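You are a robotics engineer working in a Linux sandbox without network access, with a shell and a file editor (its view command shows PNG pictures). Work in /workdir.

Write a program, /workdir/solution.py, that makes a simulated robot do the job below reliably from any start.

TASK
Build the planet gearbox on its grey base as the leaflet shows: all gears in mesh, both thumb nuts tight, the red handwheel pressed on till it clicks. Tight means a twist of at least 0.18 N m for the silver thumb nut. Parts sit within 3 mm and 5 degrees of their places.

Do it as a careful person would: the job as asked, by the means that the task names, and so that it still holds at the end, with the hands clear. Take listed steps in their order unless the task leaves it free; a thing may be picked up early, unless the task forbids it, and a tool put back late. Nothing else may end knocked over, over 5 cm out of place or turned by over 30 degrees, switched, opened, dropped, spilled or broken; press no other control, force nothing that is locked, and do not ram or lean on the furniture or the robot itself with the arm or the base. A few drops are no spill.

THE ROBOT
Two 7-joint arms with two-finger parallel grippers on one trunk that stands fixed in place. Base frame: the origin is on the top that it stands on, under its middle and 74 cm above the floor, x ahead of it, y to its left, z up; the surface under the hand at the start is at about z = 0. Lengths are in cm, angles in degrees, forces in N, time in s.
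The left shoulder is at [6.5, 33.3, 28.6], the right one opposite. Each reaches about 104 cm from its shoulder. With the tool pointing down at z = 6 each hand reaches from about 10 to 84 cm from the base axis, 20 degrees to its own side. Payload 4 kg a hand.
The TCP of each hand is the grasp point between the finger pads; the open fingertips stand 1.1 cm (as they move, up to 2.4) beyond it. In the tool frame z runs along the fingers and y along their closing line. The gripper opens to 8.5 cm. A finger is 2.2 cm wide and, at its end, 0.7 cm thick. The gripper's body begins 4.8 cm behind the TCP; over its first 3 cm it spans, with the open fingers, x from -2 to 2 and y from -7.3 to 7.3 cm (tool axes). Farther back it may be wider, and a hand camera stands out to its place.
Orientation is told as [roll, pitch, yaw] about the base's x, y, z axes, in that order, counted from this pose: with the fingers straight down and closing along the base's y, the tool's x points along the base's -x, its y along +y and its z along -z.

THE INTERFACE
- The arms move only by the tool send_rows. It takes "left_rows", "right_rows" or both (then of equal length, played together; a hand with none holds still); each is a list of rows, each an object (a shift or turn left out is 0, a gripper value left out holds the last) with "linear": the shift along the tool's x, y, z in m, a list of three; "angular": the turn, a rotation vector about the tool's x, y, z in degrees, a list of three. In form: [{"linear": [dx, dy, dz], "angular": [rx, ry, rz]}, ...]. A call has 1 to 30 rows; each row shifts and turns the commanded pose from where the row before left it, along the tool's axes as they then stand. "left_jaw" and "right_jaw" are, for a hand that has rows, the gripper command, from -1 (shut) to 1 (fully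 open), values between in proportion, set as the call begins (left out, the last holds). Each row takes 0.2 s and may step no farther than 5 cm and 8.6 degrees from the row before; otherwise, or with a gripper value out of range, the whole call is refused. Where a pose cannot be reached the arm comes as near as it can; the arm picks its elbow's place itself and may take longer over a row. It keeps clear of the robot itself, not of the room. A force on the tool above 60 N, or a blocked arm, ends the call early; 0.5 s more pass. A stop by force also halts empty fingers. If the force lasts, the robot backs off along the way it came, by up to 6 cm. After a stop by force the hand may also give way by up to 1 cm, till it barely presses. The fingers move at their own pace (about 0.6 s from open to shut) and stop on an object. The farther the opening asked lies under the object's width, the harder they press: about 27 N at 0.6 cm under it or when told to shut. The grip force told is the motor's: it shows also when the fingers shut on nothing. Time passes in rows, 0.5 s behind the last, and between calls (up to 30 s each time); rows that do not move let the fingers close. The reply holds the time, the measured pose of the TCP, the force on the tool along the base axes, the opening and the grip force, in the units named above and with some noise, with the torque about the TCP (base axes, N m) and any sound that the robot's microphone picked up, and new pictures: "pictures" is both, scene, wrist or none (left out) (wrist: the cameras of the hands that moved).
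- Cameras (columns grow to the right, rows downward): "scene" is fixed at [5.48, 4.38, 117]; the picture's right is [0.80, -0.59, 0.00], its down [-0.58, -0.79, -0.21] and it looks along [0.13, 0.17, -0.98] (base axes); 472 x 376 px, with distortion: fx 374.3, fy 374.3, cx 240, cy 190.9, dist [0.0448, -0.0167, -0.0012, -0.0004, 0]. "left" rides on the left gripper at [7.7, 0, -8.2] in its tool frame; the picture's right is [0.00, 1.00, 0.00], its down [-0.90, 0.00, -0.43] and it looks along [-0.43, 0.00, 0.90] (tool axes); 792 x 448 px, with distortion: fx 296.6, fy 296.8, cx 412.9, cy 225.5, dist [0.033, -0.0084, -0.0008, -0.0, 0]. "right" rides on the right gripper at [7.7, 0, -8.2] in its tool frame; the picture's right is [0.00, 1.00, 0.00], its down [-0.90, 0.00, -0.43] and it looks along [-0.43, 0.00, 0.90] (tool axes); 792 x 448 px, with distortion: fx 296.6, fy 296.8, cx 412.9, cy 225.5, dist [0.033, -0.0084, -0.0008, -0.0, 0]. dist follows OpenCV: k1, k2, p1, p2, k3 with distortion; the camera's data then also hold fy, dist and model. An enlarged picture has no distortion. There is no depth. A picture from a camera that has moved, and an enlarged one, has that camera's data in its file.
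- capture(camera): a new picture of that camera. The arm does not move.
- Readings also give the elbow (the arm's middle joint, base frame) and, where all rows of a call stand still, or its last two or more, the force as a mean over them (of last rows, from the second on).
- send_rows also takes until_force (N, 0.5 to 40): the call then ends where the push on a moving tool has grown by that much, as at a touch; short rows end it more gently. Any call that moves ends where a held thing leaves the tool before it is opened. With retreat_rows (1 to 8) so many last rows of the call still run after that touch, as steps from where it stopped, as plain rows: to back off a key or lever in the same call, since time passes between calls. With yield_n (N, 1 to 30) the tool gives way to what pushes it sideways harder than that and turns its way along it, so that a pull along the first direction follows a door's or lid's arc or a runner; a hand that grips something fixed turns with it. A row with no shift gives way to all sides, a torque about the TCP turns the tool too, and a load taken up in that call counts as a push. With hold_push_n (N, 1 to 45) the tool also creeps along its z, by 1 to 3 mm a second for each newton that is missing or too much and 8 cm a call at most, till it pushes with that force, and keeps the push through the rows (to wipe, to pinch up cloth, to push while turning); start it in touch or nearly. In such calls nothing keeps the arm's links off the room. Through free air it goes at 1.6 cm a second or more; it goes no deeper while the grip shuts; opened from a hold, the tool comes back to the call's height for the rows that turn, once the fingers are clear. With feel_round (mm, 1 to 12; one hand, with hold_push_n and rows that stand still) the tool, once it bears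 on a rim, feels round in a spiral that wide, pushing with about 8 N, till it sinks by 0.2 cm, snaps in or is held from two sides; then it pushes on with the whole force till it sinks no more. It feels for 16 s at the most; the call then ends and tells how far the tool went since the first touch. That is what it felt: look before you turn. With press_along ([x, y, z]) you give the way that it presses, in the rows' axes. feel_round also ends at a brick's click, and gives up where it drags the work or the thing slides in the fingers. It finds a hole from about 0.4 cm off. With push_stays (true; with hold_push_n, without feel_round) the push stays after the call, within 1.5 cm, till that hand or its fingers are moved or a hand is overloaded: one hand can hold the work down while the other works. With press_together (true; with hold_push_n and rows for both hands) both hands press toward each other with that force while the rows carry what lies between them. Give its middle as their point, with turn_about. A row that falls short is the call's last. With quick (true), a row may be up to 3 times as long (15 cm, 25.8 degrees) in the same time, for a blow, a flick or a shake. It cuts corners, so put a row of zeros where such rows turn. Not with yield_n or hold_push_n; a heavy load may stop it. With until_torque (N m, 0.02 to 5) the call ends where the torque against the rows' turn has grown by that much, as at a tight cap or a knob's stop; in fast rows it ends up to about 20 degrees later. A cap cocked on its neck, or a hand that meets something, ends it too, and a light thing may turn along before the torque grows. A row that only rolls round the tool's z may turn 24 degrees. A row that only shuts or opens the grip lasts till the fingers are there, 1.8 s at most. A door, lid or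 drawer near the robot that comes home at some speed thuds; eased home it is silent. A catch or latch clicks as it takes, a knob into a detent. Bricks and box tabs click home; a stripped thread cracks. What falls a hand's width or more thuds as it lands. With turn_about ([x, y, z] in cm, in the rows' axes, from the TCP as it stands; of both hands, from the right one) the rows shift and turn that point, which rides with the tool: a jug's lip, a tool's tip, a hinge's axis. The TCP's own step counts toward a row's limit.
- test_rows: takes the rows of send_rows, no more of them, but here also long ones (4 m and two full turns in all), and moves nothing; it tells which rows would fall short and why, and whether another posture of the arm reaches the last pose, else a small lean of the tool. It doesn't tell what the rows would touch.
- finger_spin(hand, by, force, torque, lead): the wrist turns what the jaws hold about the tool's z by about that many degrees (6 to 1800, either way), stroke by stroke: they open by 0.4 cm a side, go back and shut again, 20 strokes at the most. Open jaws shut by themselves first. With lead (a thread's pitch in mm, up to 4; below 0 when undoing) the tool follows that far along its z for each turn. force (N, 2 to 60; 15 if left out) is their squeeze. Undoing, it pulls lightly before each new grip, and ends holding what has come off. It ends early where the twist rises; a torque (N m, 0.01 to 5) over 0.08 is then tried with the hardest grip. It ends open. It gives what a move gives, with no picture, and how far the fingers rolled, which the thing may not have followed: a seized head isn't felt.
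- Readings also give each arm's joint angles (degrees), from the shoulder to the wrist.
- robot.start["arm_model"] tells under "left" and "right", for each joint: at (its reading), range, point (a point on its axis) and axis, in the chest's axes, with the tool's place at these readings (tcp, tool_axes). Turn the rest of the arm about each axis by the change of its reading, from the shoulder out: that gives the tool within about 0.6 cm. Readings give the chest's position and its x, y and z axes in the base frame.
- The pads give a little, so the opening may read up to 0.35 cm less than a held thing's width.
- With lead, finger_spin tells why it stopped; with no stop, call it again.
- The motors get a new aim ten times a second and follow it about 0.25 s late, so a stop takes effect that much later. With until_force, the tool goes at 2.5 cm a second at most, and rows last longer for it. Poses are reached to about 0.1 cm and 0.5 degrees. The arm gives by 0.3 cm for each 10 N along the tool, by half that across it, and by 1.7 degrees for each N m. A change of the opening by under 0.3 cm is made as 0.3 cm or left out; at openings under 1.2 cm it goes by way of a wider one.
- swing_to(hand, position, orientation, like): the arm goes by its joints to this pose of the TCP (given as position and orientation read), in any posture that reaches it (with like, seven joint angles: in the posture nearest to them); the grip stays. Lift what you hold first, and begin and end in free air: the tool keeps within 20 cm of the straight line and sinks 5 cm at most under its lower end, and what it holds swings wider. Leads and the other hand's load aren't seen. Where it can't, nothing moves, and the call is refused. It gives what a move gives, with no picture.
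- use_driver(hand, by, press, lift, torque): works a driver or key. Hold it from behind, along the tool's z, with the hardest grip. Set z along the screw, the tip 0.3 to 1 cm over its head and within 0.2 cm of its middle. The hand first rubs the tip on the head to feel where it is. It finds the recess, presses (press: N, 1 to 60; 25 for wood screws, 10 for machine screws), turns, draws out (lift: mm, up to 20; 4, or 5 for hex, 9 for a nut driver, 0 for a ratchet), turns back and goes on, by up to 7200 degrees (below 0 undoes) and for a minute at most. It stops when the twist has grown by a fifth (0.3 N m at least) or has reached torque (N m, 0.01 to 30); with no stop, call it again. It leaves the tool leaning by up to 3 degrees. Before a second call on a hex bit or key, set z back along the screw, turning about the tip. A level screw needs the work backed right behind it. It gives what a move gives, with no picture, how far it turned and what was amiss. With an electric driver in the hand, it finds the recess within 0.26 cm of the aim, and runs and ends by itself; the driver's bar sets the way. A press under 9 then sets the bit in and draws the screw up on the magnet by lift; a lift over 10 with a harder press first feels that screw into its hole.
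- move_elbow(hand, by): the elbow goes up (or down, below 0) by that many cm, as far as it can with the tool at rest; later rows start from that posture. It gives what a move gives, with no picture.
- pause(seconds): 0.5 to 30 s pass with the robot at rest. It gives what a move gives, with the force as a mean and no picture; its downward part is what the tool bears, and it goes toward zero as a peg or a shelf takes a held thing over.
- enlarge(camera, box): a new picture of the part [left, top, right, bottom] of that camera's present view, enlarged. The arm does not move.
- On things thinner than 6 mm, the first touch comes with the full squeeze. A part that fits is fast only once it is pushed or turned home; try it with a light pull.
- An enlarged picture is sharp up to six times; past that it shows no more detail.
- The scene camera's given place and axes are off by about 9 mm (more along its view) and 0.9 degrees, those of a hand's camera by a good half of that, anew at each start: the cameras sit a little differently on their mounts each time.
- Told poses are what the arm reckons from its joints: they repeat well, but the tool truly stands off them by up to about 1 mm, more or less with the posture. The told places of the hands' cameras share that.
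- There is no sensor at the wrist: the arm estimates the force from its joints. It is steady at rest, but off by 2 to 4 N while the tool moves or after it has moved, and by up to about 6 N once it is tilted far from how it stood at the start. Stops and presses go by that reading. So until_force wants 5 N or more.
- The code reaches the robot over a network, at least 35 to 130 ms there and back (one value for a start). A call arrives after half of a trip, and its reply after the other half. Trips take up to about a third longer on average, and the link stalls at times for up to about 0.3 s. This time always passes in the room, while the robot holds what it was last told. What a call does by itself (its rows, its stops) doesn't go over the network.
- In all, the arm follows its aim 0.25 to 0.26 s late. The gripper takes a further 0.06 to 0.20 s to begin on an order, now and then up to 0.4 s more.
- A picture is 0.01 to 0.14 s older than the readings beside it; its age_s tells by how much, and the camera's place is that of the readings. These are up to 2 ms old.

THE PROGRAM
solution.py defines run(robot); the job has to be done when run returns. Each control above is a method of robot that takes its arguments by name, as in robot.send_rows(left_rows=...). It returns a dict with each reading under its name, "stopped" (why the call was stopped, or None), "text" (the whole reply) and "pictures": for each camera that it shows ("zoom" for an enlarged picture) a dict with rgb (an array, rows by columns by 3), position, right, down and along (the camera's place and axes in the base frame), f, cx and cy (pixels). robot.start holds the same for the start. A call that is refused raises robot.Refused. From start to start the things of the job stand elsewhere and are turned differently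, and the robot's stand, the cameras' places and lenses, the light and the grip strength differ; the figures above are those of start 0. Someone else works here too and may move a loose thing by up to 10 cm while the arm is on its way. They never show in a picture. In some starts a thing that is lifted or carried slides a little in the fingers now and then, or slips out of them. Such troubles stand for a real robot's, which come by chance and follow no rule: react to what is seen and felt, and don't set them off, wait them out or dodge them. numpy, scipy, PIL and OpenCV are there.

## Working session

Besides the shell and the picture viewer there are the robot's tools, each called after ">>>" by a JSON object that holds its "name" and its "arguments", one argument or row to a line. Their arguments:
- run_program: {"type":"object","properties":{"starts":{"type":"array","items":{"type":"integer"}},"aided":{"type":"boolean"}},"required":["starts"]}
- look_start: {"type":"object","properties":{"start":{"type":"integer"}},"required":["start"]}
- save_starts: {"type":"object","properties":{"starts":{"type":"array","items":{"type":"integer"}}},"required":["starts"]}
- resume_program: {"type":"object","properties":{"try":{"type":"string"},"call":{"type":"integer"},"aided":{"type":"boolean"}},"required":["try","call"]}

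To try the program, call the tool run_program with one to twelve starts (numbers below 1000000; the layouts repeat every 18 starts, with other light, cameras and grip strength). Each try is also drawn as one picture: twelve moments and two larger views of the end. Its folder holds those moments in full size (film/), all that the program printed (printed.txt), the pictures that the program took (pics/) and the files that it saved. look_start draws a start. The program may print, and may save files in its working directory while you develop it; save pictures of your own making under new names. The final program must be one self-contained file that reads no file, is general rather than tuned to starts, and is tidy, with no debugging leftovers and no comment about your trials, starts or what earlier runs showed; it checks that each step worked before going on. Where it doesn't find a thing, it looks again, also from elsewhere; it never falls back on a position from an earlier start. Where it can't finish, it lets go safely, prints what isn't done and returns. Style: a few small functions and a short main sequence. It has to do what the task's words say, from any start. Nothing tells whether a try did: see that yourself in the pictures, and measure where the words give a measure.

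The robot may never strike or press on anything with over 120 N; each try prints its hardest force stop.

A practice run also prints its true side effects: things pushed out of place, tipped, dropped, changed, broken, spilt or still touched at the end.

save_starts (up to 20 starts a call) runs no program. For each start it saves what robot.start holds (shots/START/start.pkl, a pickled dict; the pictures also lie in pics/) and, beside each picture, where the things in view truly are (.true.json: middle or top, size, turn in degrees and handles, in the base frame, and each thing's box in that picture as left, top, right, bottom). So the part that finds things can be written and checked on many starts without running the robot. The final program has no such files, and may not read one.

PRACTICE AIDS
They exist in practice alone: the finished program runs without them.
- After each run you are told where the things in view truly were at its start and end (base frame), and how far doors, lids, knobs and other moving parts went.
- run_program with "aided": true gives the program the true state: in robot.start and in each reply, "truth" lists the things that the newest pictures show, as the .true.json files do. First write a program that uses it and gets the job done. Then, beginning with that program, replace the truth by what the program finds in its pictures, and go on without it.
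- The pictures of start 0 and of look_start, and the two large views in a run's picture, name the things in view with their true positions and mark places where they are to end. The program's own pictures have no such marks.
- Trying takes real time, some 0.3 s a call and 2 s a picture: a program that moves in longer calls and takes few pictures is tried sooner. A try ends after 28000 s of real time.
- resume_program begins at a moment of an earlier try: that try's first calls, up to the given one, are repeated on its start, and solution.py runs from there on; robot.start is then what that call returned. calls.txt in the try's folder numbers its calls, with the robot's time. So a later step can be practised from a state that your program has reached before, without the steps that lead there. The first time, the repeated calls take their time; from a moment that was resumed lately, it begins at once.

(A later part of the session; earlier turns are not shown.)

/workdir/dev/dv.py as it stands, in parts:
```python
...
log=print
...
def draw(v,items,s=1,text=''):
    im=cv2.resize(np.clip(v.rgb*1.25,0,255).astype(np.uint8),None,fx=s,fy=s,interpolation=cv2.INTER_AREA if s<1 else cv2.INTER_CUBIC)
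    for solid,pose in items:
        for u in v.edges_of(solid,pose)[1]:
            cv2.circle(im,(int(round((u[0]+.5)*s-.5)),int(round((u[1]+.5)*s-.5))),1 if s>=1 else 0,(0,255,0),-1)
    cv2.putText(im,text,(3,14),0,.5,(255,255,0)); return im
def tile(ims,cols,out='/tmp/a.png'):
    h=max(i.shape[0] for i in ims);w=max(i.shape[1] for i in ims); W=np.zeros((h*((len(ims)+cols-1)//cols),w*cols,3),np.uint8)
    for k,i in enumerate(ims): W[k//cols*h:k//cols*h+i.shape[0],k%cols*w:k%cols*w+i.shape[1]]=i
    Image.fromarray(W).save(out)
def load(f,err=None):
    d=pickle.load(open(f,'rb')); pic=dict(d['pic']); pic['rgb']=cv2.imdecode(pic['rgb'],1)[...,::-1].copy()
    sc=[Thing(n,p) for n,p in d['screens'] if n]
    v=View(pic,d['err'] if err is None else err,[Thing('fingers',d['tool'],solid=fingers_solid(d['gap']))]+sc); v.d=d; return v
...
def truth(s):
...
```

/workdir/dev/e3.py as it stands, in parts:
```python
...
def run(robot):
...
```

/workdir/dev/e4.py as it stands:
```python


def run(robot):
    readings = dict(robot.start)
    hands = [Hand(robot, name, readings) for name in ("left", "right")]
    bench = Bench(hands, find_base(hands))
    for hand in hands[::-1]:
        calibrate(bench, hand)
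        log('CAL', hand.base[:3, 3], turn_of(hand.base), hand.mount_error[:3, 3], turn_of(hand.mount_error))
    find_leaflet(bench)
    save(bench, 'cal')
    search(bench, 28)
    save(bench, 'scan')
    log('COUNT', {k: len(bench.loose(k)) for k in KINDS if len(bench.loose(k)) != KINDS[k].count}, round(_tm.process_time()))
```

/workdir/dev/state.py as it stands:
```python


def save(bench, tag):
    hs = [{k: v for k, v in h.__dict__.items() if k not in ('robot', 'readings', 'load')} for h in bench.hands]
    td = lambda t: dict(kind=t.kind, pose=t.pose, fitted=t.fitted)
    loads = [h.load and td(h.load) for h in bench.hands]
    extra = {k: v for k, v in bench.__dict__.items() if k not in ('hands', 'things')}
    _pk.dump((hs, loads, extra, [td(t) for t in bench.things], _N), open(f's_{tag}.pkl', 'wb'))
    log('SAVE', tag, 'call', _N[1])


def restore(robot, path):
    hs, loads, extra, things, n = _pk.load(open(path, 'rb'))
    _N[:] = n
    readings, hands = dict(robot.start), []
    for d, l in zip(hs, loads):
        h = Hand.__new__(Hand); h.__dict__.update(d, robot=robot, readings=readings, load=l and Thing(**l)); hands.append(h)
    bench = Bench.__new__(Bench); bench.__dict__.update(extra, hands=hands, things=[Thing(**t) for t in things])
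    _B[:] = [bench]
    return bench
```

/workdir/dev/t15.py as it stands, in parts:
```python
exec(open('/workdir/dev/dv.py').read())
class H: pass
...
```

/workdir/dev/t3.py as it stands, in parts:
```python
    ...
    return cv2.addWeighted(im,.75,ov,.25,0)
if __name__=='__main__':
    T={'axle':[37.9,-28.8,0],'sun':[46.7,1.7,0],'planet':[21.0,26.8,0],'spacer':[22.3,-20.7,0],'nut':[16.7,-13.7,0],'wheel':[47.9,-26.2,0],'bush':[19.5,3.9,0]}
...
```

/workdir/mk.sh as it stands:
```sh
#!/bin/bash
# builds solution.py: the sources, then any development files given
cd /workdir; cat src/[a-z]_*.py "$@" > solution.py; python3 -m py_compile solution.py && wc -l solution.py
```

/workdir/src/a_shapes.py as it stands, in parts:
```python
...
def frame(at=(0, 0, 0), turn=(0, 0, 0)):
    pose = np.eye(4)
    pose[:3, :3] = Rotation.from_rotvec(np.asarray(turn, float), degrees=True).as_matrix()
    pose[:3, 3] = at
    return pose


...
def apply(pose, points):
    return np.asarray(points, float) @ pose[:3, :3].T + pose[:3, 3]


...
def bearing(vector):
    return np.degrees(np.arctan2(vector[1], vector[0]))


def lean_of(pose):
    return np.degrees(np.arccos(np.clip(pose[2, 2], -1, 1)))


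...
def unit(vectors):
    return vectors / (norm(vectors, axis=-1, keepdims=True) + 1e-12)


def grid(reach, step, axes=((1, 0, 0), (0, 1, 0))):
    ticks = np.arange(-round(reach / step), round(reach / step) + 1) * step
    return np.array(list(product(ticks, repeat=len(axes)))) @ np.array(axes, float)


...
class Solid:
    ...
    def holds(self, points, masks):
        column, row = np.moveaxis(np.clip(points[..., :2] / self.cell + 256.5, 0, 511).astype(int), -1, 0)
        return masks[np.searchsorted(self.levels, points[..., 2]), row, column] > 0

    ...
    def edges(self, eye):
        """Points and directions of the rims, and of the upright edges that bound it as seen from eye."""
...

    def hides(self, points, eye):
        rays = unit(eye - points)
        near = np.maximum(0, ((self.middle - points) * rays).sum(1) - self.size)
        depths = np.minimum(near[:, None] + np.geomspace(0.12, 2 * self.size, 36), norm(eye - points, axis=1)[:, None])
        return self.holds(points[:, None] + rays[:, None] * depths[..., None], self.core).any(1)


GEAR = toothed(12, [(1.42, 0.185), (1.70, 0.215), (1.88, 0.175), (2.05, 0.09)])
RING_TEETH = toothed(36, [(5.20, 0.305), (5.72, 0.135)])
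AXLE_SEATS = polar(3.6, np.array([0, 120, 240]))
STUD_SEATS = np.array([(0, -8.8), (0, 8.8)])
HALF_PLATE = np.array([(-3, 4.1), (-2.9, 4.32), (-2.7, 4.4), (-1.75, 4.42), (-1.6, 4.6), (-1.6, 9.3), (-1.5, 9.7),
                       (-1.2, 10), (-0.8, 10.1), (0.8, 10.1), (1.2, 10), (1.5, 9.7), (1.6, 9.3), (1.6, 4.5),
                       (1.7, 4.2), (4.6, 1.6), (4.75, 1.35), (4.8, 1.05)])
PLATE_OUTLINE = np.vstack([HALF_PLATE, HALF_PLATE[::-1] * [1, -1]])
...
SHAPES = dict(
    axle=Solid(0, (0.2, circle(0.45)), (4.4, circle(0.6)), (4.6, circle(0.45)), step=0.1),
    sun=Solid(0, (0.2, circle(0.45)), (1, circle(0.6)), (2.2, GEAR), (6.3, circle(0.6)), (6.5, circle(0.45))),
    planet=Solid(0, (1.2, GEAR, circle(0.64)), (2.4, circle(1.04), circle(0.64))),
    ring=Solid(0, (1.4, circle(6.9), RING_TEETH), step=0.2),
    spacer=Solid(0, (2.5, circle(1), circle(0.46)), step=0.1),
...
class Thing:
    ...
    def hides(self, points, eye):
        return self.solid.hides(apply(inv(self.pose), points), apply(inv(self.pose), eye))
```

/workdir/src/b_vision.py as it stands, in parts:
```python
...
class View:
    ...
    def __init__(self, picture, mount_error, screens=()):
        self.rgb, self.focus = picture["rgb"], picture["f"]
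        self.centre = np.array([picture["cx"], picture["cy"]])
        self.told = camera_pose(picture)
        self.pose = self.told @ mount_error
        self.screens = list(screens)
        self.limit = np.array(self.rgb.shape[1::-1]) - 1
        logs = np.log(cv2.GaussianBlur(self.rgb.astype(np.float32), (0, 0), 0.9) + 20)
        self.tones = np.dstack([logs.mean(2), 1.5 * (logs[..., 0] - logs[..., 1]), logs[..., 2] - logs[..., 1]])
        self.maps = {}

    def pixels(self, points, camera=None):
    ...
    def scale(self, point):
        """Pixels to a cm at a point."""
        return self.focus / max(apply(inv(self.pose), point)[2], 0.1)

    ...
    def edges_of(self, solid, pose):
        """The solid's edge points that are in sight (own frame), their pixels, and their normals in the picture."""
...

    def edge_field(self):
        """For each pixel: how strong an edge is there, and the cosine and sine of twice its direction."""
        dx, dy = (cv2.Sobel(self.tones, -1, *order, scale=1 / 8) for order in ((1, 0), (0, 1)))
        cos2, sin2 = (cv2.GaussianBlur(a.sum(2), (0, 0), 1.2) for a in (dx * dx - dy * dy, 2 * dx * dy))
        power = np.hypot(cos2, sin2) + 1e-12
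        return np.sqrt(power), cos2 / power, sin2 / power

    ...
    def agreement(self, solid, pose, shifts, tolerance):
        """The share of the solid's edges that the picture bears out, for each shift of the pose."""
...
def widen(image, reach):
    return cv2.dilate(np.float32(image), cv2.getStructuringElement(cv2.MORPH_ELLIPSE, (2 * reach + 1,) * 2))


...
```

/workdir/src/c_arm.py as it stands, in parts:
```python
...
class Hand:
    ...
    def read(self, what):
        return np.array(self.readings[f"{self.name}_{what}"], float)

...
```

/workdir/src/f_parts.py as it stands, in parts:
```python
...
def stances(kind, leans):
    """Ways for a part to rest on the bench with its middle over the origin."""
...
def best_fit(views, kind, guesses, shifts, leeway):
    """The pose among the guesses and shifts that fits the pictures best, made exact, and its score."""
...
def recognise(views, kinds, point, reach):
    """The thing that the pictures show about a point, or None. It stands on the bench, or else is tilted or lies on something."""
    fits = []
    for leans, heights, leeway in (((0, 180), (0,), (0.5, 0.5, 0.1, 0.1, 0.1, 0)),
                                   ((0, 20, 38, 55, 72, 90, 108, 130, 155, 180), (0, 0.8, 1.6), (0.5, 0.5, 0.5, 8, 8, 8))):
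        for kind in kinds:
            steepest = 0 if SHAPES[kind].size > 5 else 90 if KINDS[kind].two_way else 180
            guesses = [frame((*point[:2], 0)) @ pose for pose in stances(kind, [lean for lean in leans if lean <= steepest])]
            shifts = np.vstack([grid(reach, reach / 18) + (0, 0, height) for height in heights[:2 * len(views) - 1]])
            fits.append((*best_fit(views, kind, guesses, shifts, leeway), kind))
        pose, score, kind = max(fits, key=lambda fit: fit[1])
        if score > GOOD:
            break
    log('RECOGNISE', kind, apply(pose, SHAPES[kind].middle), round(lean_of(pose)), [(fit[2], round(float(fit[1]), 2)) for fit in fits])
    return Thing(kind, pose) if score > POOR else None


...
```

```bash
cd /workdir && rm -rf runs/00* runs/010* && mv src/g_grip.py src/h_fit.py /tmp/ && ./mk.sh dev/dbg.py dev/state.py dev/e4.py && df -h /workdir | tail -1
```

```text
969 solution.py
/dev/vda        252G  1.8G   80G   3% /
```

>>> {"name": "run_program", "arguments": {
  "starts": [0,2,3,5,8,14]
}}

```text
start 0: the program ran to its end; ended at 470 s after 255 calls; force stops 0; side effects: none; picture: runs/019_start0/film.png
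truly, at the start (base frame, cm): steel axle middle [50.5, -24.2, 2.3], turned -122.0 degrees; steel axle middle [16.9, -3.7, 2.3], turned 143.0 degrees; blue planet gear middle [14.6, 63.3, 1.2], turned 115.0 degrees; steel axle middle [37.7, 2.1, 2.3], turned -12.0 degrees; blue planet gear middle [47.5, 57.0, 1.2], turned -158.0 degrees; orange sun gear middle [48.6, 14.8, 1.8], turned 64.0 degrees; plywood ring gear middle [30.8, 47.0, 0.7], turned -118.0 degrees; clear bridge plate middle [44.5, -4.4, 0.5], turned -91.0 degrees; black spacer middle [23.7, 0.3, 1.3], turned -69.0 degrees; black spacer middle [28.0, 8.6, 1.3], turned -17.0 degrees; brass collar bush middle [11.7, -10.6, 0.9], turned 116.0 degrees; silver thumb nut middle [18.6, -11.6, 0.9], turned -174.0 degrees; silver thumb nut middle [22.1, 9.5, 0.9], turned 99.0 degrees; red handwheel middle [34.4, -21.8, 1.2], turned -24.0 degrees; gearbox leaflet middle [60.9, 21.4, 13.3], turned -87.0 degrees; axle holder middle [34.3, -3.0, 0.8], turned -90.0 degrees
truly, at the end (base frame, cm): steel axle middle [50.5, -24.2, 2.3], turned -122.0 degrees; blue planet gear middle [13.4, 47.6, 1.2], turned 89.0 degrees; steel axle middle [37.7, 2.1, 2.3], turned -12.0 degrees; blue planet gear middle [47.5, 57.0, 1.2], turned -158.0 degrees; orange sun gear middle [48.6, 14.8, 1.8], turned 64.0 degrees; plywood ring gear middle [30.8, 47.0, 0.7], turned -118.0 degrees; clear bridge plate middle [44.5, -4.4, 0.5], turned -91.0 degrees; black spacer middle [23.7, 0.3, 1.3], turned -69.0 degrees; black spacer middle [28.0, 8.6, 1.3], turned -17.0 degrees; silver thumb nut middle [22.1, 9.5, 0.9], turned 99.0 degrees; red handwheel middle [34.4, -21.8, 1.2], turned -24.0 degrees; axle holder middle [34.3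, -3.0, 0.8], turned -90.0 degrees; red strap clamp middle [10.8, -52.6, 0.5], turned -85.0 degrees; dowel pin middle [28.9, -46.5, 2.3], turned -90.0 degrees; red strap clamp middle [16.4, -52.6, 0.5], turned -93.0 degrees; red strap clamp middle [22.0, -52.6, 0.5], turned -88.0 degrees

start 2: the program ran to its end; ended at 431 s after 265 calls; force stops 0; side effects: none; picture: runs/019_start2/film.png
truly, at the start (base frame, cm): steel axle middle [47.0, 11.5, 2.3], turned -116.0 degrees; blue planet gear middle [44.5, 45.0, 1.2], turned -18.0 degrees; steel axle middle [58.6, -23.5, 2.3], turned 23.0 degrees; blue planet gear middle [41.4, 37.2, 1.2], turned 59.0 degrees; steel axle middle [30.9, -26.4, 2.3], turned 10.0 degrees; blue planet gear middle [11.7, 47.7, 1.2], turned 105.0 degrees; orange sun gear middle [27.4, -36.5, 3.3], turned -88.0 degrees; plywood ring gear middle [27.0, 31.9, 0.7], turned 68.0 degrees; clear bridge plate middle [44.1, -13.0, 0.5], turned -90.0 degrees; black spacer middle [42.0, 0.3, 1.3], turned -90.0 degrees; black spacer middle [26.8, -1.0, 1.3], turned -114.0 degrees; brass collar bush middle [55.5, -14.7, 0.9], turned 16.0 degrees; silver thumb nut middle [47.1, 2.9, 0.9], turned -19.0 degrees; silver thumb nut middle [22.2, -15.0, 0.9], turned 75.0 degrees; red handwheel middle [36.1, -37.0, 1.2], turned -100.0 degrees; axle holder middle [34.3, -13.0, 0.8], turned -90.0 degrees
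truly, at the end (base frame, cm): steel axle middle [47.0, 11.5, 2.3], turned -116.0 degrees; blue planet gear middle [44.5, 45.0, 1.2], turned -18.0 degrees; steel axle middle [58.6, -23.5, 2.3], turned 23.0 degrees; blue planet gear middle [41.4, 37.2, 1.2], turned 59.0 degrees; steel axle middle [30.9, -26.4, 2.3], turned 10.0 degrees; orange sun gear middle [27.4, -36.5, 3.3], turned -88.0 degrees; plywood ring gear middle [27.0, 31.9, 0.7], turned 68.0 degrees; clear bridge plate middle [44.1, -13.0, 0.5], turned -90.0 degrees; black spacer middle [42.0, 0.3, 1.3], turned -90.0 degrees; black spacer middle [26.8, -1.0, 1.3], turned -114.0 degrees; brass collar bush middle [55.5, -14.7, 0.9], turned 16.0 degrees; silver thumb nut middle [47.1, 2.9, 0.9], turned -19.0 degrees; silver thumb nut middle [22.2, -15.0, 0.9], turned 75.0 degrees; red handwheel middle [36.1, -37.0, 1.2], turned -100.0 degrees

start 3: the program ran to its end; ended at 509 s after 279 calls; force stops 0; side effects: none; picture: runs/019_start3/film.png
truly, at the start (base frame, cm): steel axle middle [44.0, -2.3, 2.3], turned 130.0 degrees; blue planet gear middle [30.9, 35.5, 1.2], turned -135.0 degrees; steel axle middle [26.0, 12.4, 2.3], turned 17.0 degrees; blue planet gear middle [44.9, 43.7, 1.2], turned 151.0 degrees; steel axle middle [48.3, 0.0, 2.3], turned -39.0 degrees; blue planet gear middle [35.5, 59.0, 1.2], turned 128.0 degrees; orange sun gear middle [51.1, -14.1, 3.3], turned -108.0 degrees; plywood ring gear middle [15.1, 54.9, 0.7], turned 13.0 degrees; clear bridge plate middle [52.1, -25.0, 0.5], turned 104.0 degrees; black spacer middle [19.0, -3.2, 1.3], turned 155.0 degrees; black spacer middle [20.0, 25.5, 1.3], turned 95.0 degrees; brass collar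 bush middle [16.6, -9.3, 0.9], turned 132.0 degrees; silver thumb nut middle [24.3, -21.6, 0.9], turned -5.0 degrees; silver thumb nut middle [22.3, -27.0, 0.9], turned -180.0 degrees; red handwheel middle [16.0, -20.4, 1.2], turned -11.0 degrees; gearbox leaflet middle [61.9, 13.7, 13.3], turned -91.0 degrees
truly, at the end (base frame, cm): steel axle middle [44.0, -2.3, 2.3], turned 130.0 degrees; blue planet gear middle [30.9, 35.5, 1.2], turned -135.0 degrees; steel axle middle [26.0, 12.4, 2.3], turned 17.0 degrees; blue planet gear middle [44.9, 43.7, 1.2], turned 151.0 degrees; steel axle middle [48.3, 0.0, 2.3], turned -39.0 degrees; blue planet gear middle [35.5, 59.0, 1.2], turned 128.0 degrees; orange sun gear middle [51.1, -14.1, 3.3], turned -108.0 degrees; plywood ring gear middle [15.1, 54.9, 0.7], turned 13.0 degrees; clear bridge plate middle [52.1, -25.0, 0.5], turned 104.0 degrees; black spacer middle [19.0, -3.2, 1.3], turned 155.0 degrees; black spacer middle [20.0, 25.5, 1.3], turned 95.0 degrees; brass collar bush middle [16.6, -9.3, 0.9], turned 132.0 degrees; silver thumb nut middle [24.3, -21.6, 0.9], turned -5.0 degrees; silver thumb nut middle [22.3, -27.0, 0.9], turned -180.0 degrees; red handwheel middle [16.0, -20.4, 1.2], turned -11.0 degrees; black heel post middle [33.7, -56.5, 2.6], turned -90.0 degrees

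start 5: the program ran to its end; ended at 420 s after 241 calls; force stops 0; side effects: none; picture: runs/019_start5/film.png
truly, at the start (base frame, cm): steel axle middle [21.1, -19.3, 2.3], turned 10.0 degrees; blue planet gear middle [40.1, 5.5, 1.2], turned 42.0 degrees; steel axle middle [25.0, -64.8, 2.3], turned 42.0 degrees; blue planet gear middle [39.2, 26.0, 1.2], turned -123.0 degrees; orange sun gear middle [35.0, -25.9, 2.9], turned -127.0 degrees; plywood ring gear middle [27.1, 7.9, 0.7], turned -99.0 degrees; clear bridge plate middle [39.1, -38.0, 0.5], turned -90.0 degrees; black spacer middle [46.5, -43.8, 1.3], turned 16.0 degrees; brass collar bush middle [17.1, -49.6, 0.9], turned 127.0 degrees; silver thumb nut middle [49.6, -34.3, 0.9], turned -128.0 degrees; silver thumb nut middle [40.7, -19.8, 0.9], turned 36.0 degrees; red handwheel middle [13.5, -57.1, 1.2], turned -164.0 degrees; gearbox leaflet middle [55.9, -4.4, 13.3], turned -95.0 degrees; axle holder middle [29.3, -38.0, 0.8], turned -90.0 degrees
truly, at the end (base frame, cm): steel axle middle [21.1, -19.3, 2.3], turned 10.0 degrees; blue planet gear middle [40.1, 5.5, 1.2], turned 42.0 degrees; steel axle middle [6.6, -23.9, 2.3], turned 23.0 degrees; blue planet gear middle [7.6, 22.9, 1.2], turned 106.0 degrees; steel axle middle [25.0, -64.8, 2.3], turned 42.0 degrees; blue planet gear middle [39.2, 26.0, 1.2], turned -123.0 degrees; orange sun gear middle [35.0, -25.9, 2.9], turned -127.0 degrees; plywood ring gear middle [27.1, 7.9, 0.7], turned -99.0 degrees; clear bridge plate middle [39.1, -38.0, 0.5], turned -90.0 degrees; black spacer middle [13.8, -17.2, 1.3], turned 164.0 degrees; black spacer middle [46.5, -43.8, 1.3], turned 16.0 degrees; brass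 collar bush middle [17.1, -49.6, 0.9], turned 127.0 degrees; silver thumb nut middle [49.6, -34.3, 0.9], turned -128.0 degrees; silver thumb nut middle [40.7, -19.8, 0.9], turned 36.0 degrees; red handwheel middle [13.5, -57.1, 1.2], turned -164.0 degrees

start 8: the program ran to its end; ended at 399 s after 235 calls; force stops 0; side effects: none; picture: runs/019_start8/film.png
truly, at the start (base frame, cm): steel axle middle [23.8, -36.5, 2.3], turned 135.0 degrees; steel axle middle [29.9, -7.1, 1.7], turned -64.0 degrees; blue planet gear middle [30.5, 50.5, 1.2], turned 168.0 degrees; steel axle middle [21.2, -8.4, 2.3], turned -12.0 degrees; blue planet gear middle [43.1, 43.2, 1.2], turned -57.0 degrees; orange sun gear middle [6.8, -16.6, 3.3], turned 129.0 degrees; plywood ring gear middle [33.7, 28.8, 0.7], turned 42.0 degrees; clear bridge plate middle [37.9, -21.4, 0.5], turned -86.0 degrees; black spacer middle [40.5, 1.4, 1.3], turned 118.0 degrees; black spacer middle [47.8, -15.4, 1.3], turned 126.0 degrees; brass collar bush middle [5.9, -23.1, 0.9], turned -111.0 degrees; silver thumb nut middle [15.6, -17.1, 0.9], turned 159.0 degrees; silver thumb nut middle [9.9, -3.7, 0.9], turned -67.0 degrees; red handwheel middle [30.9, -42.0, 1.2], turned 34.0 degrees; gearbox leaflet middle [56.3, 12.3, 13.3], turned -89.0 degrees; axle holder middle [29.3, -18.0, 0.8], turned -90.0 degrees
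truly, at the end (base frame, cm): steel axle middle [23.8, -36.5, 2.3], turned 135.0 degrees; steel axle middle [29.9, -7.1, 1.7], turned -64.0 degrees; blue planet gear middle [30.5, 50.5, 1.2], turned 168.0 degrees; steel axle middle [21.2, -8.4, 2.3], turned -12.0 degrees; blue planet gear middle [43.1, 43.2, 1.2], turned -57.0 degrees; orange sun gear middle [6.8, -16.6, 3.3], turned 129.0 degrees; plywood ring gear middle [33.7, 28.8, 0.7], turned 42.0 degrees; clear bridge plate middle [37.9, -21.4, 0.5], turned -86.0 degrees; black spacer middle [40.5, 1.4, 1.3], turned 118.0 degrees; black spacer middle [47.8, -15.4, 1.3], turned 126.0 degrees; brass collar bush middle [5.9, -23.1, 0.9], turned -111.0 degrees; silver thumb nut middle [15.6, -17.1, 0.9], turned 159.0 degrees; silver thumb nut middle [9.9, -3.7, 0.9], turned -67.0 degrees; red handwheel middle [30.9, -42.0, 1.2], turned 34.0 degrees; black heel post middle [28.7, -61.5, 2.6], turned -90.0 degrees; dowel pin middle [23.9, -61.5, 2.3], turned -90.0 degrees

start 14: the program ran to its end; ended at 441 s after 256 calls; force stops 0; side effects: none; picture: runs/019_start14/film.png
truly, at the start (base frame, cm): steel axle middle [9.9, -13.5, 2.3], turned -74.0 degrees; blue planet gear middle [52.0, 40.5, 1.2], turned -74.0 degrees; steel axle middle [26.3, -40.0, 2.3], turned 52.0 degrees; blue planet gear middle [22.9, 46.8, 1.2], turned 108.0 degrees; steel axle middle [26.1, -0.8, 2.3], turned -14.0 degrees; blue planet gear middle [30.8, 22.9, 1.2], turned 27.0 degrees; orange sun gear middle [43.0, -32.8, 1.9], turned 0.0 degrees; plywood ring gear middle [12.7, 15.1, 0.7], turned -47.0 degrees; clear bridge plate middle [46.3, -25.7, 0.5], turned -83.0 degrees; black spacer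 middle [18.4, -7.2, 1.3], turned 1.0 degrees; black spacer middle [17.6, -24.9, 1.3], turned 0.0 degrees; brass collar bush middle [41.7, -10.0, 0.9], turned -125.0 degrees; silver thumb nut middle [24.8, -30.2, 0.9], turned -81.0 degrees; silver thumb nut middle [18.9, 1.4, 0.9], turned 162.0 degrees; red handwheel middle [37.2, -49.3, 1.2], turned 149.0 degrees; gearbox leaflet middle [58.3, 10.5, 13.3], turned -95.0 degrees
truly, at the end (base frame, cm): steel axle middle [9.9, -13.5, 2.3], turned -74.0 degrees; blue planet gear middle [52.0, 40.5, 1.2], turned -74.0 degrees; steel axle middle [26.3, -40.0, 2.3], turned 52.0 degrees; blue planet gear middle [22.9, 46.8, 1.2], turned 108.0 degrees; steel axle middle [26.1, -0.8, 2.3], turned -14.0 degrees; blue planet gear middle [30.8, 22.9, 1.2], turned 27.0 degrees; orange sun gear middle [43.0, -32.8, 1.9], turned 0.0 degrees; plywood ring gear middle [12.7, 15.1, 0.7], turned -47.0 degrees; clear bridge plate middle [46.3, -25.7, 0.5], turned -83.0 degrees; black spacer middle [18.4, -7.2, 1.3], turned 1.0 degrees; black spacer middle [17.6, -24.9, 1.3], turned 0.0 degrees; brass collar bush middle [41.7, -10.0, 0.9], turned -125.0 degrees; silver thumb nut middle [24.8, -30.2, 0.9], turned -81.0 degrees; silver thumb nut middle [18.9, 1.4, 0.9], turned 162.0 degrees; red handwheel middle [37.2, -49.3, 1.2], turned 149.0 degrees; red strap clamp middle [10.8, -72.6, 0.5], turned -85.0 degrees
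```

```bash
cd /workdir && for d in runs/019*; do echo $d; grep -h -e COUNT -e LEAFLET $d/log.txt; tail -3 $d/printed.txt; done
```

```text
runs/019_start0
LEAFLET [61.51 21.85 -0.03] 3.031993598692384 0.9755589
COUNT {'axle': 8, 'spacer': 17, 'nut': 10} 135
runs/019_start14
LEAFLET [58.93 11.16  0.04] -3.8583497631357035 0.9507581
COUNT {'axle': 13, 'spacer': 11, 'nut': 8} 114
runs/019_start2
LEAFLET [62.11 11.09  0.03] 4.134620592194602 0.9791767
COUNT {'axle': 8, 'spacer': 14, 'nut': 13} 88
runs/019_start3
LEAFLET [62.36 13.63 -0.06] -1.9751834084599758 0.95637053
COUNT {'axle': 12, 'spacer': 14, 'nut': 13} 166
runs/019_start5
LEAFLET [56.77 -4.72 -0.02] -4.278926693566057 0.97999775
COUNT {'axle': 11, 'spacer': 9, 'nut': 13} 149
runs/019_start8
LEAFLET [56.13 12.34 -0.  ] -0.009017325368549298 0.9791542
COUNT {'axle': 10, 'spacer': 8, 'nut': 7} 76
```

```bash
cd /workdir && cat > dev/t16.py <<'EOF'
exec(open('/workdir/dev/dv.py').read())
import re
def cases(run):
    s=int(run.split('start')[1]); T=truth(s)
    L=open(f'/workdir/runs/{run}/log.txt').read().split('\n'); out=[]
    for a,b in zip(L,L[1:]):
        if b.startswith('RECOGNISE') and 'look' in a:
            n=a.split()[1]; kind=b.split()[1]; p=np.array(re.findall(r'-?\d+\.\d*',b.split(']')[0]),float); sc=eval(b[b.index('[('):])
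            q=np.array(re.findall(r'-?\d+\.\d*',a.split('[')[1].split(']')[0]),float)
            m=[t for t in T if norm((t.c-q)[:2])<1.8 and (t.kind in GREYS)==(kind in GREYS)]
            out.append((run,n,kind,p,max(x[1] for x in sc),len(sc),m[0].kind if m else None,q,int(b.split(']')[1].split()[0])))
    return out
if __name__=='__main__':
    C=[c for r in sorted(glob.glob('/workdir/runs/019*')) for c in cases(r.split('/')[-1])]
    for k in TINTS: print(k,[(c[4],c[8]) for c in C if c[2]==k])
    for k in GREYS: print('true',k,[(c[2][0],c[4],c[8]) for c in C if c[6]==k])
    print('false',np.sort([c[4] for c in C if c[2] in GREYS and not c[6]])[::-1])
    F=sorted([c for c in C if c[2] in GREYS and not c[6]],key=lambda c:-c[4])[:120:3]; ims=[]
    for c in F:
        v=load(f'/workdir/runs/{c[0]}/{c[1]}.pkl'); im=draw(v,[],.4)[:,79:238].copy(); cv2.putText(im,f'{c[2][0]}{c[4]} {c[7][:2].round().astype(int)}',(2,12),0,.4,(255,255,0)); ims.append(im)
    tile(ims,8)
EOF
python3 dev/t16.py
```

```text
holder [(0.97, 0), (0.96, 0), (0.96, 0), (0.97, 0), (0.98, 0), (0.94, 0)]
plate [(0.96, 0), (0.93, 0), (0.96, 0), (0.95, 0), (0.94, 0), (0.95, 0)]
ring [(0.99, 0), (0.99, 0), (0.99, 0), (0.11, 6), (0.97, 0), (0.96, 0), (0.98, 0)]
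sun [(0.9, 100), (0.93, 98), (0.87, 0), (0.83, 0), (0.86, 35), (0.81, 0)]
wheel [(0.7, 0), (0.7, 0), (0.69, 0), (0.77, 0), (0.66, 0), (0.71, 0)]
planet [(0.79, 0), (0.76, 0), (0.86, 0), (0.82, 0), (0.86, 0), (0.86, 0), (0.86, 0), (0.84, 0), (0.83, 0), (0.84, 0), (0.84, 0), (0.8, 0), (0.78, 0), (0.81, 0), (0.83, 0), (0.84, 0), (0.87, 0), (0.86, 0)]
bush [(0.79, 0), (0.83, 0), (0.89, 0), (0.73, 0), (0.8, 0), (0.72, 0)]
true nut [('n', 0.73, 0), ('n', 0.73, 0), ('n', 0.73, 0), ('n', 0.73, 0), ('n', 0.73, 0), ('n', 0.74, 0), ('n', 0.76, 0), ('n', 0.68, 0), ('n', 0.75, 0), ('n', 0.74, 0)]
true spacer [('s', 0.72, 0), ('s', 0.79, 0), ('s', 0.87, 0), ('s', 0.74, 0), ('s', 0.71, 0), ('s', 0.74, 0), ('s', 0.74, 0), ('s', 0.75, 0), ('s', 0.81, 0), ('s', 0.88, 0), ('s', 0.81, 0)]
true axle [('a', 0.91, 0), ('a', 0.93, 0), ('a', 0.96, 0), ('a', 0.63, 0), ('a', 0.69, 0), ('a', 0.92, 0), ('a', 0.9, 0), ('a', 0.7, 0), ('a', 0.65, 0), ('a', 0.69, 0), ('a', 0.91, 0), ('a', 0.88, 0), ('a', 0.82, 0), ('a', 0.82, 0), ('a', 0.75, 0), ('a', 0.6, 0), ('a', 0.92, 55), ('a', 0.9, 0)]
false [1.   1.   0.98 0.97 0.94 0.93 0.9  0.87 0.87 0.87 0.86 0.86 0.86 0.86 0.83 0.82 0.81 0.8  0.79 0.79 0.79 0.79 0.78 0.78 0.78 0.76 0.76 0.76 0.76 0.76 0.75 0.75 0.75
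 0.75 0.75 0.75 0.75 0.75 0.75 0.75 0.74 0.74 0.74 0.74 0.73 0.73 0.73 0.73 0.72 0.72 0.72 0.72 0.72 0.72 0.72 0.71 0.7  0.7  0.7  0.69 0.68 0.68 0.67 0.67 0.67 0.67
 0.67 0.66 0.66 0.66 0.65 0.65 0.65 0.65 0.65 0.65 0.64 0.64 0.64 0.63 0.63 0.63 0.63 0.62 0.62 0.62 0.61 0.61 0.61 0.61 0.6  0.6  0.6  0.6  0.6  0.59 0.59 0.59 0.58
 0.58 0.58 0.58 0.57 0.57 0.57 0.57 0.57 0.57 0.57 0.56 0.56 0.56 0.56 0.55 0.55 0.55 0.55 0.55 0.55 0.55 0.54 0.54 0.54 0.54 0.54 0.54 0.54 0.54 0.53 0.53 0.53 0.53
 0.53 0.53 0.53 0.53 0.52 0.52 0.52 0.52 0.51 0.51 0.51 0.51 0.51 0.5  0.5  0.5  0.5  0.5  0.5  0.49 0.48 0.48 0.47 0.46 0.46 0.44 0.43 0.43 0.   0.  ]
```

View /tmp/a.png

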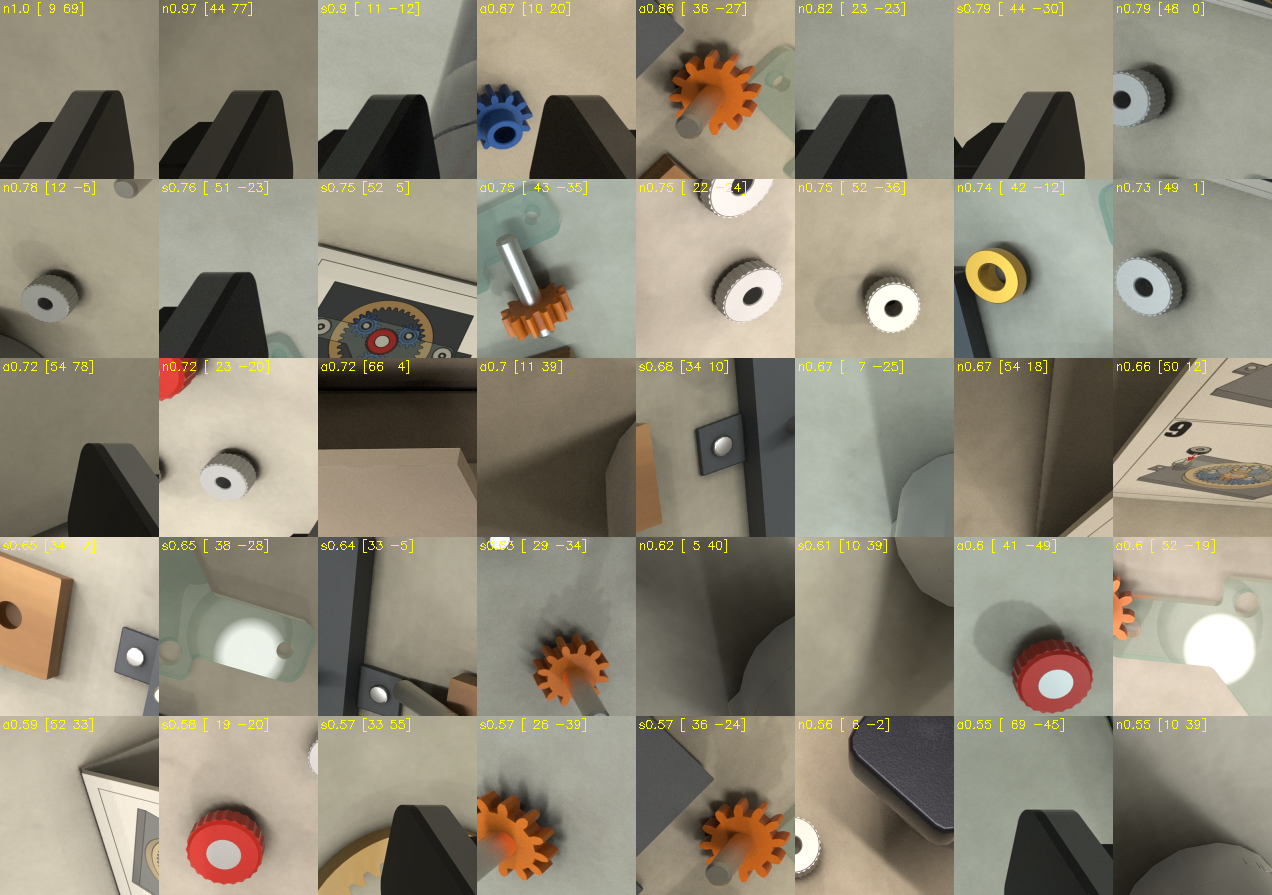

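```bash
cd /workdir && python3 - <<'EOF'
s=open('src/a_shapes.py').read()
i=s.index('''    def hides(self, points, eye):
        rays'''); j=s.index('GEAR = toothed')
s=s[:i]+'''    def hides(self, points, eye):
        """Whether the solid is in the way from each of the points to the eye."""
        rays = unit(eye - points)
        nearest = ((self.middle - points) * rays).sum(1)
        ends = np.sort((self.levels[[0, -1]] - points[:, 2:]) / (rays[:, 2:] + 1e-9))
        enter = np.maximum(np.maximum(ends[:, 0], nearest - self.size), 0.12)
        leave = np.minimum(np.minimum(ends[:, 1], nearest + self.size), norm(eye - points, axis=1))
        hidden = (enter < leave) & (norm(points + nearest[:, None] * rays - self.middle, axis=1) < self.size)
        depths = np.linspace(enter[hidden], leave[hidden], 32, axis=1)[..., None]
        hidden[hidden] = self.holds(points[hidden, None] + rays[hidden, None] * depths, self.core).any(1)
        return hidden


'''+s[j:]
open('src/a_shapes.py','w').write(s)
s=open('src/b_vision.py').read()
s=s.replace('''        self.maps = {}
''','''        self.explained = np.zeros(self.rgb.shape[:2], bool)
        self.maps = {}
''')
s=s.replace('''    def edge_field(self):''','''    def disregard(self, things, pixels):
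        """Takes the edges of known things, so many pixels wide, for explained."""
        for thing in things:
            self.explained[tuple(self.edges_of(thing.solid, thing.pose)[1].astype(int).T[::-1])] = True
        self.explained = widen(self.explained, pixels) > 0

    def edge_field(self):''')
s=s.replace('''        return np.sqrt(power), cos2 / power''','''        return np.sqrt(power) * ~self.explained, cos2 / power''')
open('src/b_vision.py','w').write(s)
EOF
cat > dev/t17.py <<'EOF'
from t16 import *
import t16
t16.log=lambda *a:0
R=sys.argv[1:]
out=[]
for run in R:
    T=truth(int(run.split('start')[1]))
    for c in cases(run):
        if c[2] not in GREYS: continue
        v=load(f'/workdir/runs/{c[0]}/{c[1]}.pkl')
        known=[Thing(k,p) for k,p,_ in v.d['things']]
        known=[t for t in known if t.kind not in GREYS or any(x.kind==t.kind and norm((x.c-t.middle)[:2])<.5 for x in T)]
        v.disregard(known,int(.25*v.scale(v.d['point'])))
        fits=[]; t0=time.time(); point=v.d['point']
        for leans,lee in (((0,),(0.5, 0.5, 0.1, 0.1, 0.1, 0)),((20,38,55,72,90),(0.5, 0.5, 0.5, 8, 8, 8))):
            for kind in GREYS:
                pose,sc=best_fit([v],kind,[frame((*point[:2],0))@p for p in stances(kind,leans)],grid(2.4,2.4/18),lee)
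                S=SHAPES[kind]; eye=apply(inv(pose),v.pose[:3,3]); pts=S.edges(eye)[0]; n=(~S.hides(pts,eye)).sum()
                _,px,nr=v.edges_of(S,pose); st,c2,s2=v.edge_field()
                if len(px):
                    col,row=(px+.5).astype(int).T; a=np.radians(2*bearing(nr.T))
                    al=np.maximum(np.cos(a)*c2[row,col]+np.sin(a)*s2[row,col],0)
                    m=[(np.clip((st[row,col]-lo)/lo,0,1)*al**2).sum()/n for lo in (.006,.01,.015)]
                else: m=[0,0,0]
                real=any(x.kind==kind and norm((x.c-apply(pose,S.middle))[:2])<.5 and abs(x.tilt-lean_of(pose))<15 for x in T)
                fits.append((kind,round(lean_of(pose)),sc,v.agreement(S,pose,np.zeros((1,3)),.02)[0]*len(px)/n,*m,real,any(norm((t.middle-apply(pose,S.middle))[:2])<1 for t in known if t.kind==kind)))
        out.append((c,fits))
pickle.dump(out,open(f'/tmp/f_{R[0]}.pkl','wb'))
EOF
cd dev; time (python3 t17.py 019_start0 019_start2 019_start3 & python3 t17.py 019_start5 019_start8 019_start14; wait)
cat > t18.py <<'EOF'
from t16 import *
D=[x for f in glob.glob('/tmp/f_019*.pkl') for x in pickle.load(open(f,'rb'))]
for j,name in zip(range(2,7),('fit','agree','m6','m10','m15')):
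    print(name)
    for k in GREYS:
        tr=[max(f[j] for f in F if f[0]==k and f[7]) for c,F in D if any(f[0]==k and f[7] and not f[8] for f in F)]
        fa=[f[j] for c,F in D if not c[6] and not any(f[7] for f in F) for f in F if f[0]==k]
        wr=[f[j] for c,F in D if any(f[7] and f[0]!=k for f in F) for f in F if f[0]==k]
        print('  ',k,len(tr),'true',np.sort(tr)[:6],'false',np.sort(fa)[::-1][:8],'other',np.sort(wr)[::-1][:3])
EOF
python3 t18.py
```

```text
fit
   nut 12 true [0.68 0.71 0.73 0.73 0.73 0.74] false [1.   1.   0.99 0.98 0.97 0.97 0.96 0.96] other [0.69 0.68 0.65]
   spacer 11 true [0.72 0.72 0.74 0.74 0.74 0.75] false [0.96 0.96 0.95 0.93 0.91 0.91 0.88 0.88] other [0.67 0.65 0.64]
   axle 19 true [0.64 0.65 0.69 0.69 0.7  0.75] false [0.94 0.93 0.91 0.91 0.91 0.89 0.84 0.83] other [0.73 0.64 0.61]
agree
   nut 12 true [0.82 0.91 0.92 0.93 0.94 0.94] false [0.76 0.74 0.73 0.72 0.67 0.66 0.65 0.62] other [0.71 0.7  0.67]
   spacer 11 true [0.96 0.96 0.97 0.97 0.97 0.97] false [0.96 0.94 0.84 0.77 0.75 0.74 0.73 0.72] other [0.7  0.7  0.69]
   axle 19 true [0.69 0.69 0.73 0.76 0.8  0.8 ] false [0.88 0.71 0.71 0.67 0.65 0.64 0.63 0.62] other [0.78 0.77 0.74]
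m6
   nut 12 true [0.6  0.62 0.66 0.68 0.69 0.72] false [0.68 0.65 0.63 0.61 0.59 0.59 0.53 0.52] other [0.63 0.57 0.56]
   spacer 11 true [0.92 0.95 0.96 0.96 0.96 0.96] false [0.98 0.92 0.75 0.66 0.64 0.64 0.63 0.62] other [0.57 0.56 0.54]
   axle 19 true [0.58 0.59 0.6  0.64 0.68 0.74] false [0.82 0.64 0.51 0.5  0.48 0.47 0.45 0.44] other [0.58 0.55 0.54]
m10
   nut 12 true [0.59 0.62 0.62 0.65 0.66 0.7 ] false [0.67 0.65 0.6  0.59 0.58 0.52 0.52 0.51] other [0.58 0.53 0.51]
   spacer 11 true [0.92 0.94 0.95 0.96 0.96 0.96] false [0.98 0.85 0.71 0.66 0.62 0.6  0.6  0.58] other [0.56 0.53 0.52]
   axle 19 true [0.54 0.55 0.58 0.58 0.62 0.68] false [0.76 0.63 0.43 0.43 0.43 0.43 0.42 0.42] other [0.56 0.51 0.48]
m15
   nut 12 true [0.54 0.54 0.54 0.58 0.61 0.61] false [0.66 0.64 0.58 0.57 0.54 0.52 0.52 0.47] other [0.53 0.52 0.47]
   spacer 11 true [0.91 0.91 0.92 0.94 0.94 0.95] false [0.98 0.8  0.68 0.66 0.62 0.56 0.55 0.55] other [0.53 0.51 0.46]
   axle 19 true [0.49 0.5  0.51 0.52 0.55 0.57] false [0.72 0.62 0.39 0.38 0.38 0.35 0.35 0.34] other [0.54 0.48 0.45]
real	7m46.996s
user	14m8.124s
sys	0m1.923s
```

```bash
cd /workdir/dev && export OMP_NUM_THREADS=1 OPENBLAS_NUM_THREADS=1 && cat > t18.py <<'EOF'
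from t16 import *
D=[x for f in glob.glob('/tmp/f_019*.pkl') for x in pickle.load(open(f,'rb'))]
F=sorted([(max(F,key=lambda f:f[4]),c) for c,F in D if not c[6] and not any(f[7] for f in F)],key=lambda x:-x[0][4])[:24]
W=sorted([(max((f for f in F if f[7]),key=lambda f:f[4]),c) for c,F in D if any(f[7] and not f[8] for f in F)],key=lambda x:x[0][4])[:8]
ims=[]
for f,c in F+W:
    v=load(f'/workdir/runs/{c[0]}/{c[1]}.pkl'); im=draw(v,[],.4)[:,79:238].copy(); cv2.putText(im,f'{f[0][0]}{f[1]} {f[4]:.2f} {f[3]:.2f} s{c[0][9:]}',(2,12),0,.4,(255,255,0)); ims.append(im)
tile(ims,8)
EOF
python3 t18.py
```

```text
(no output)
```

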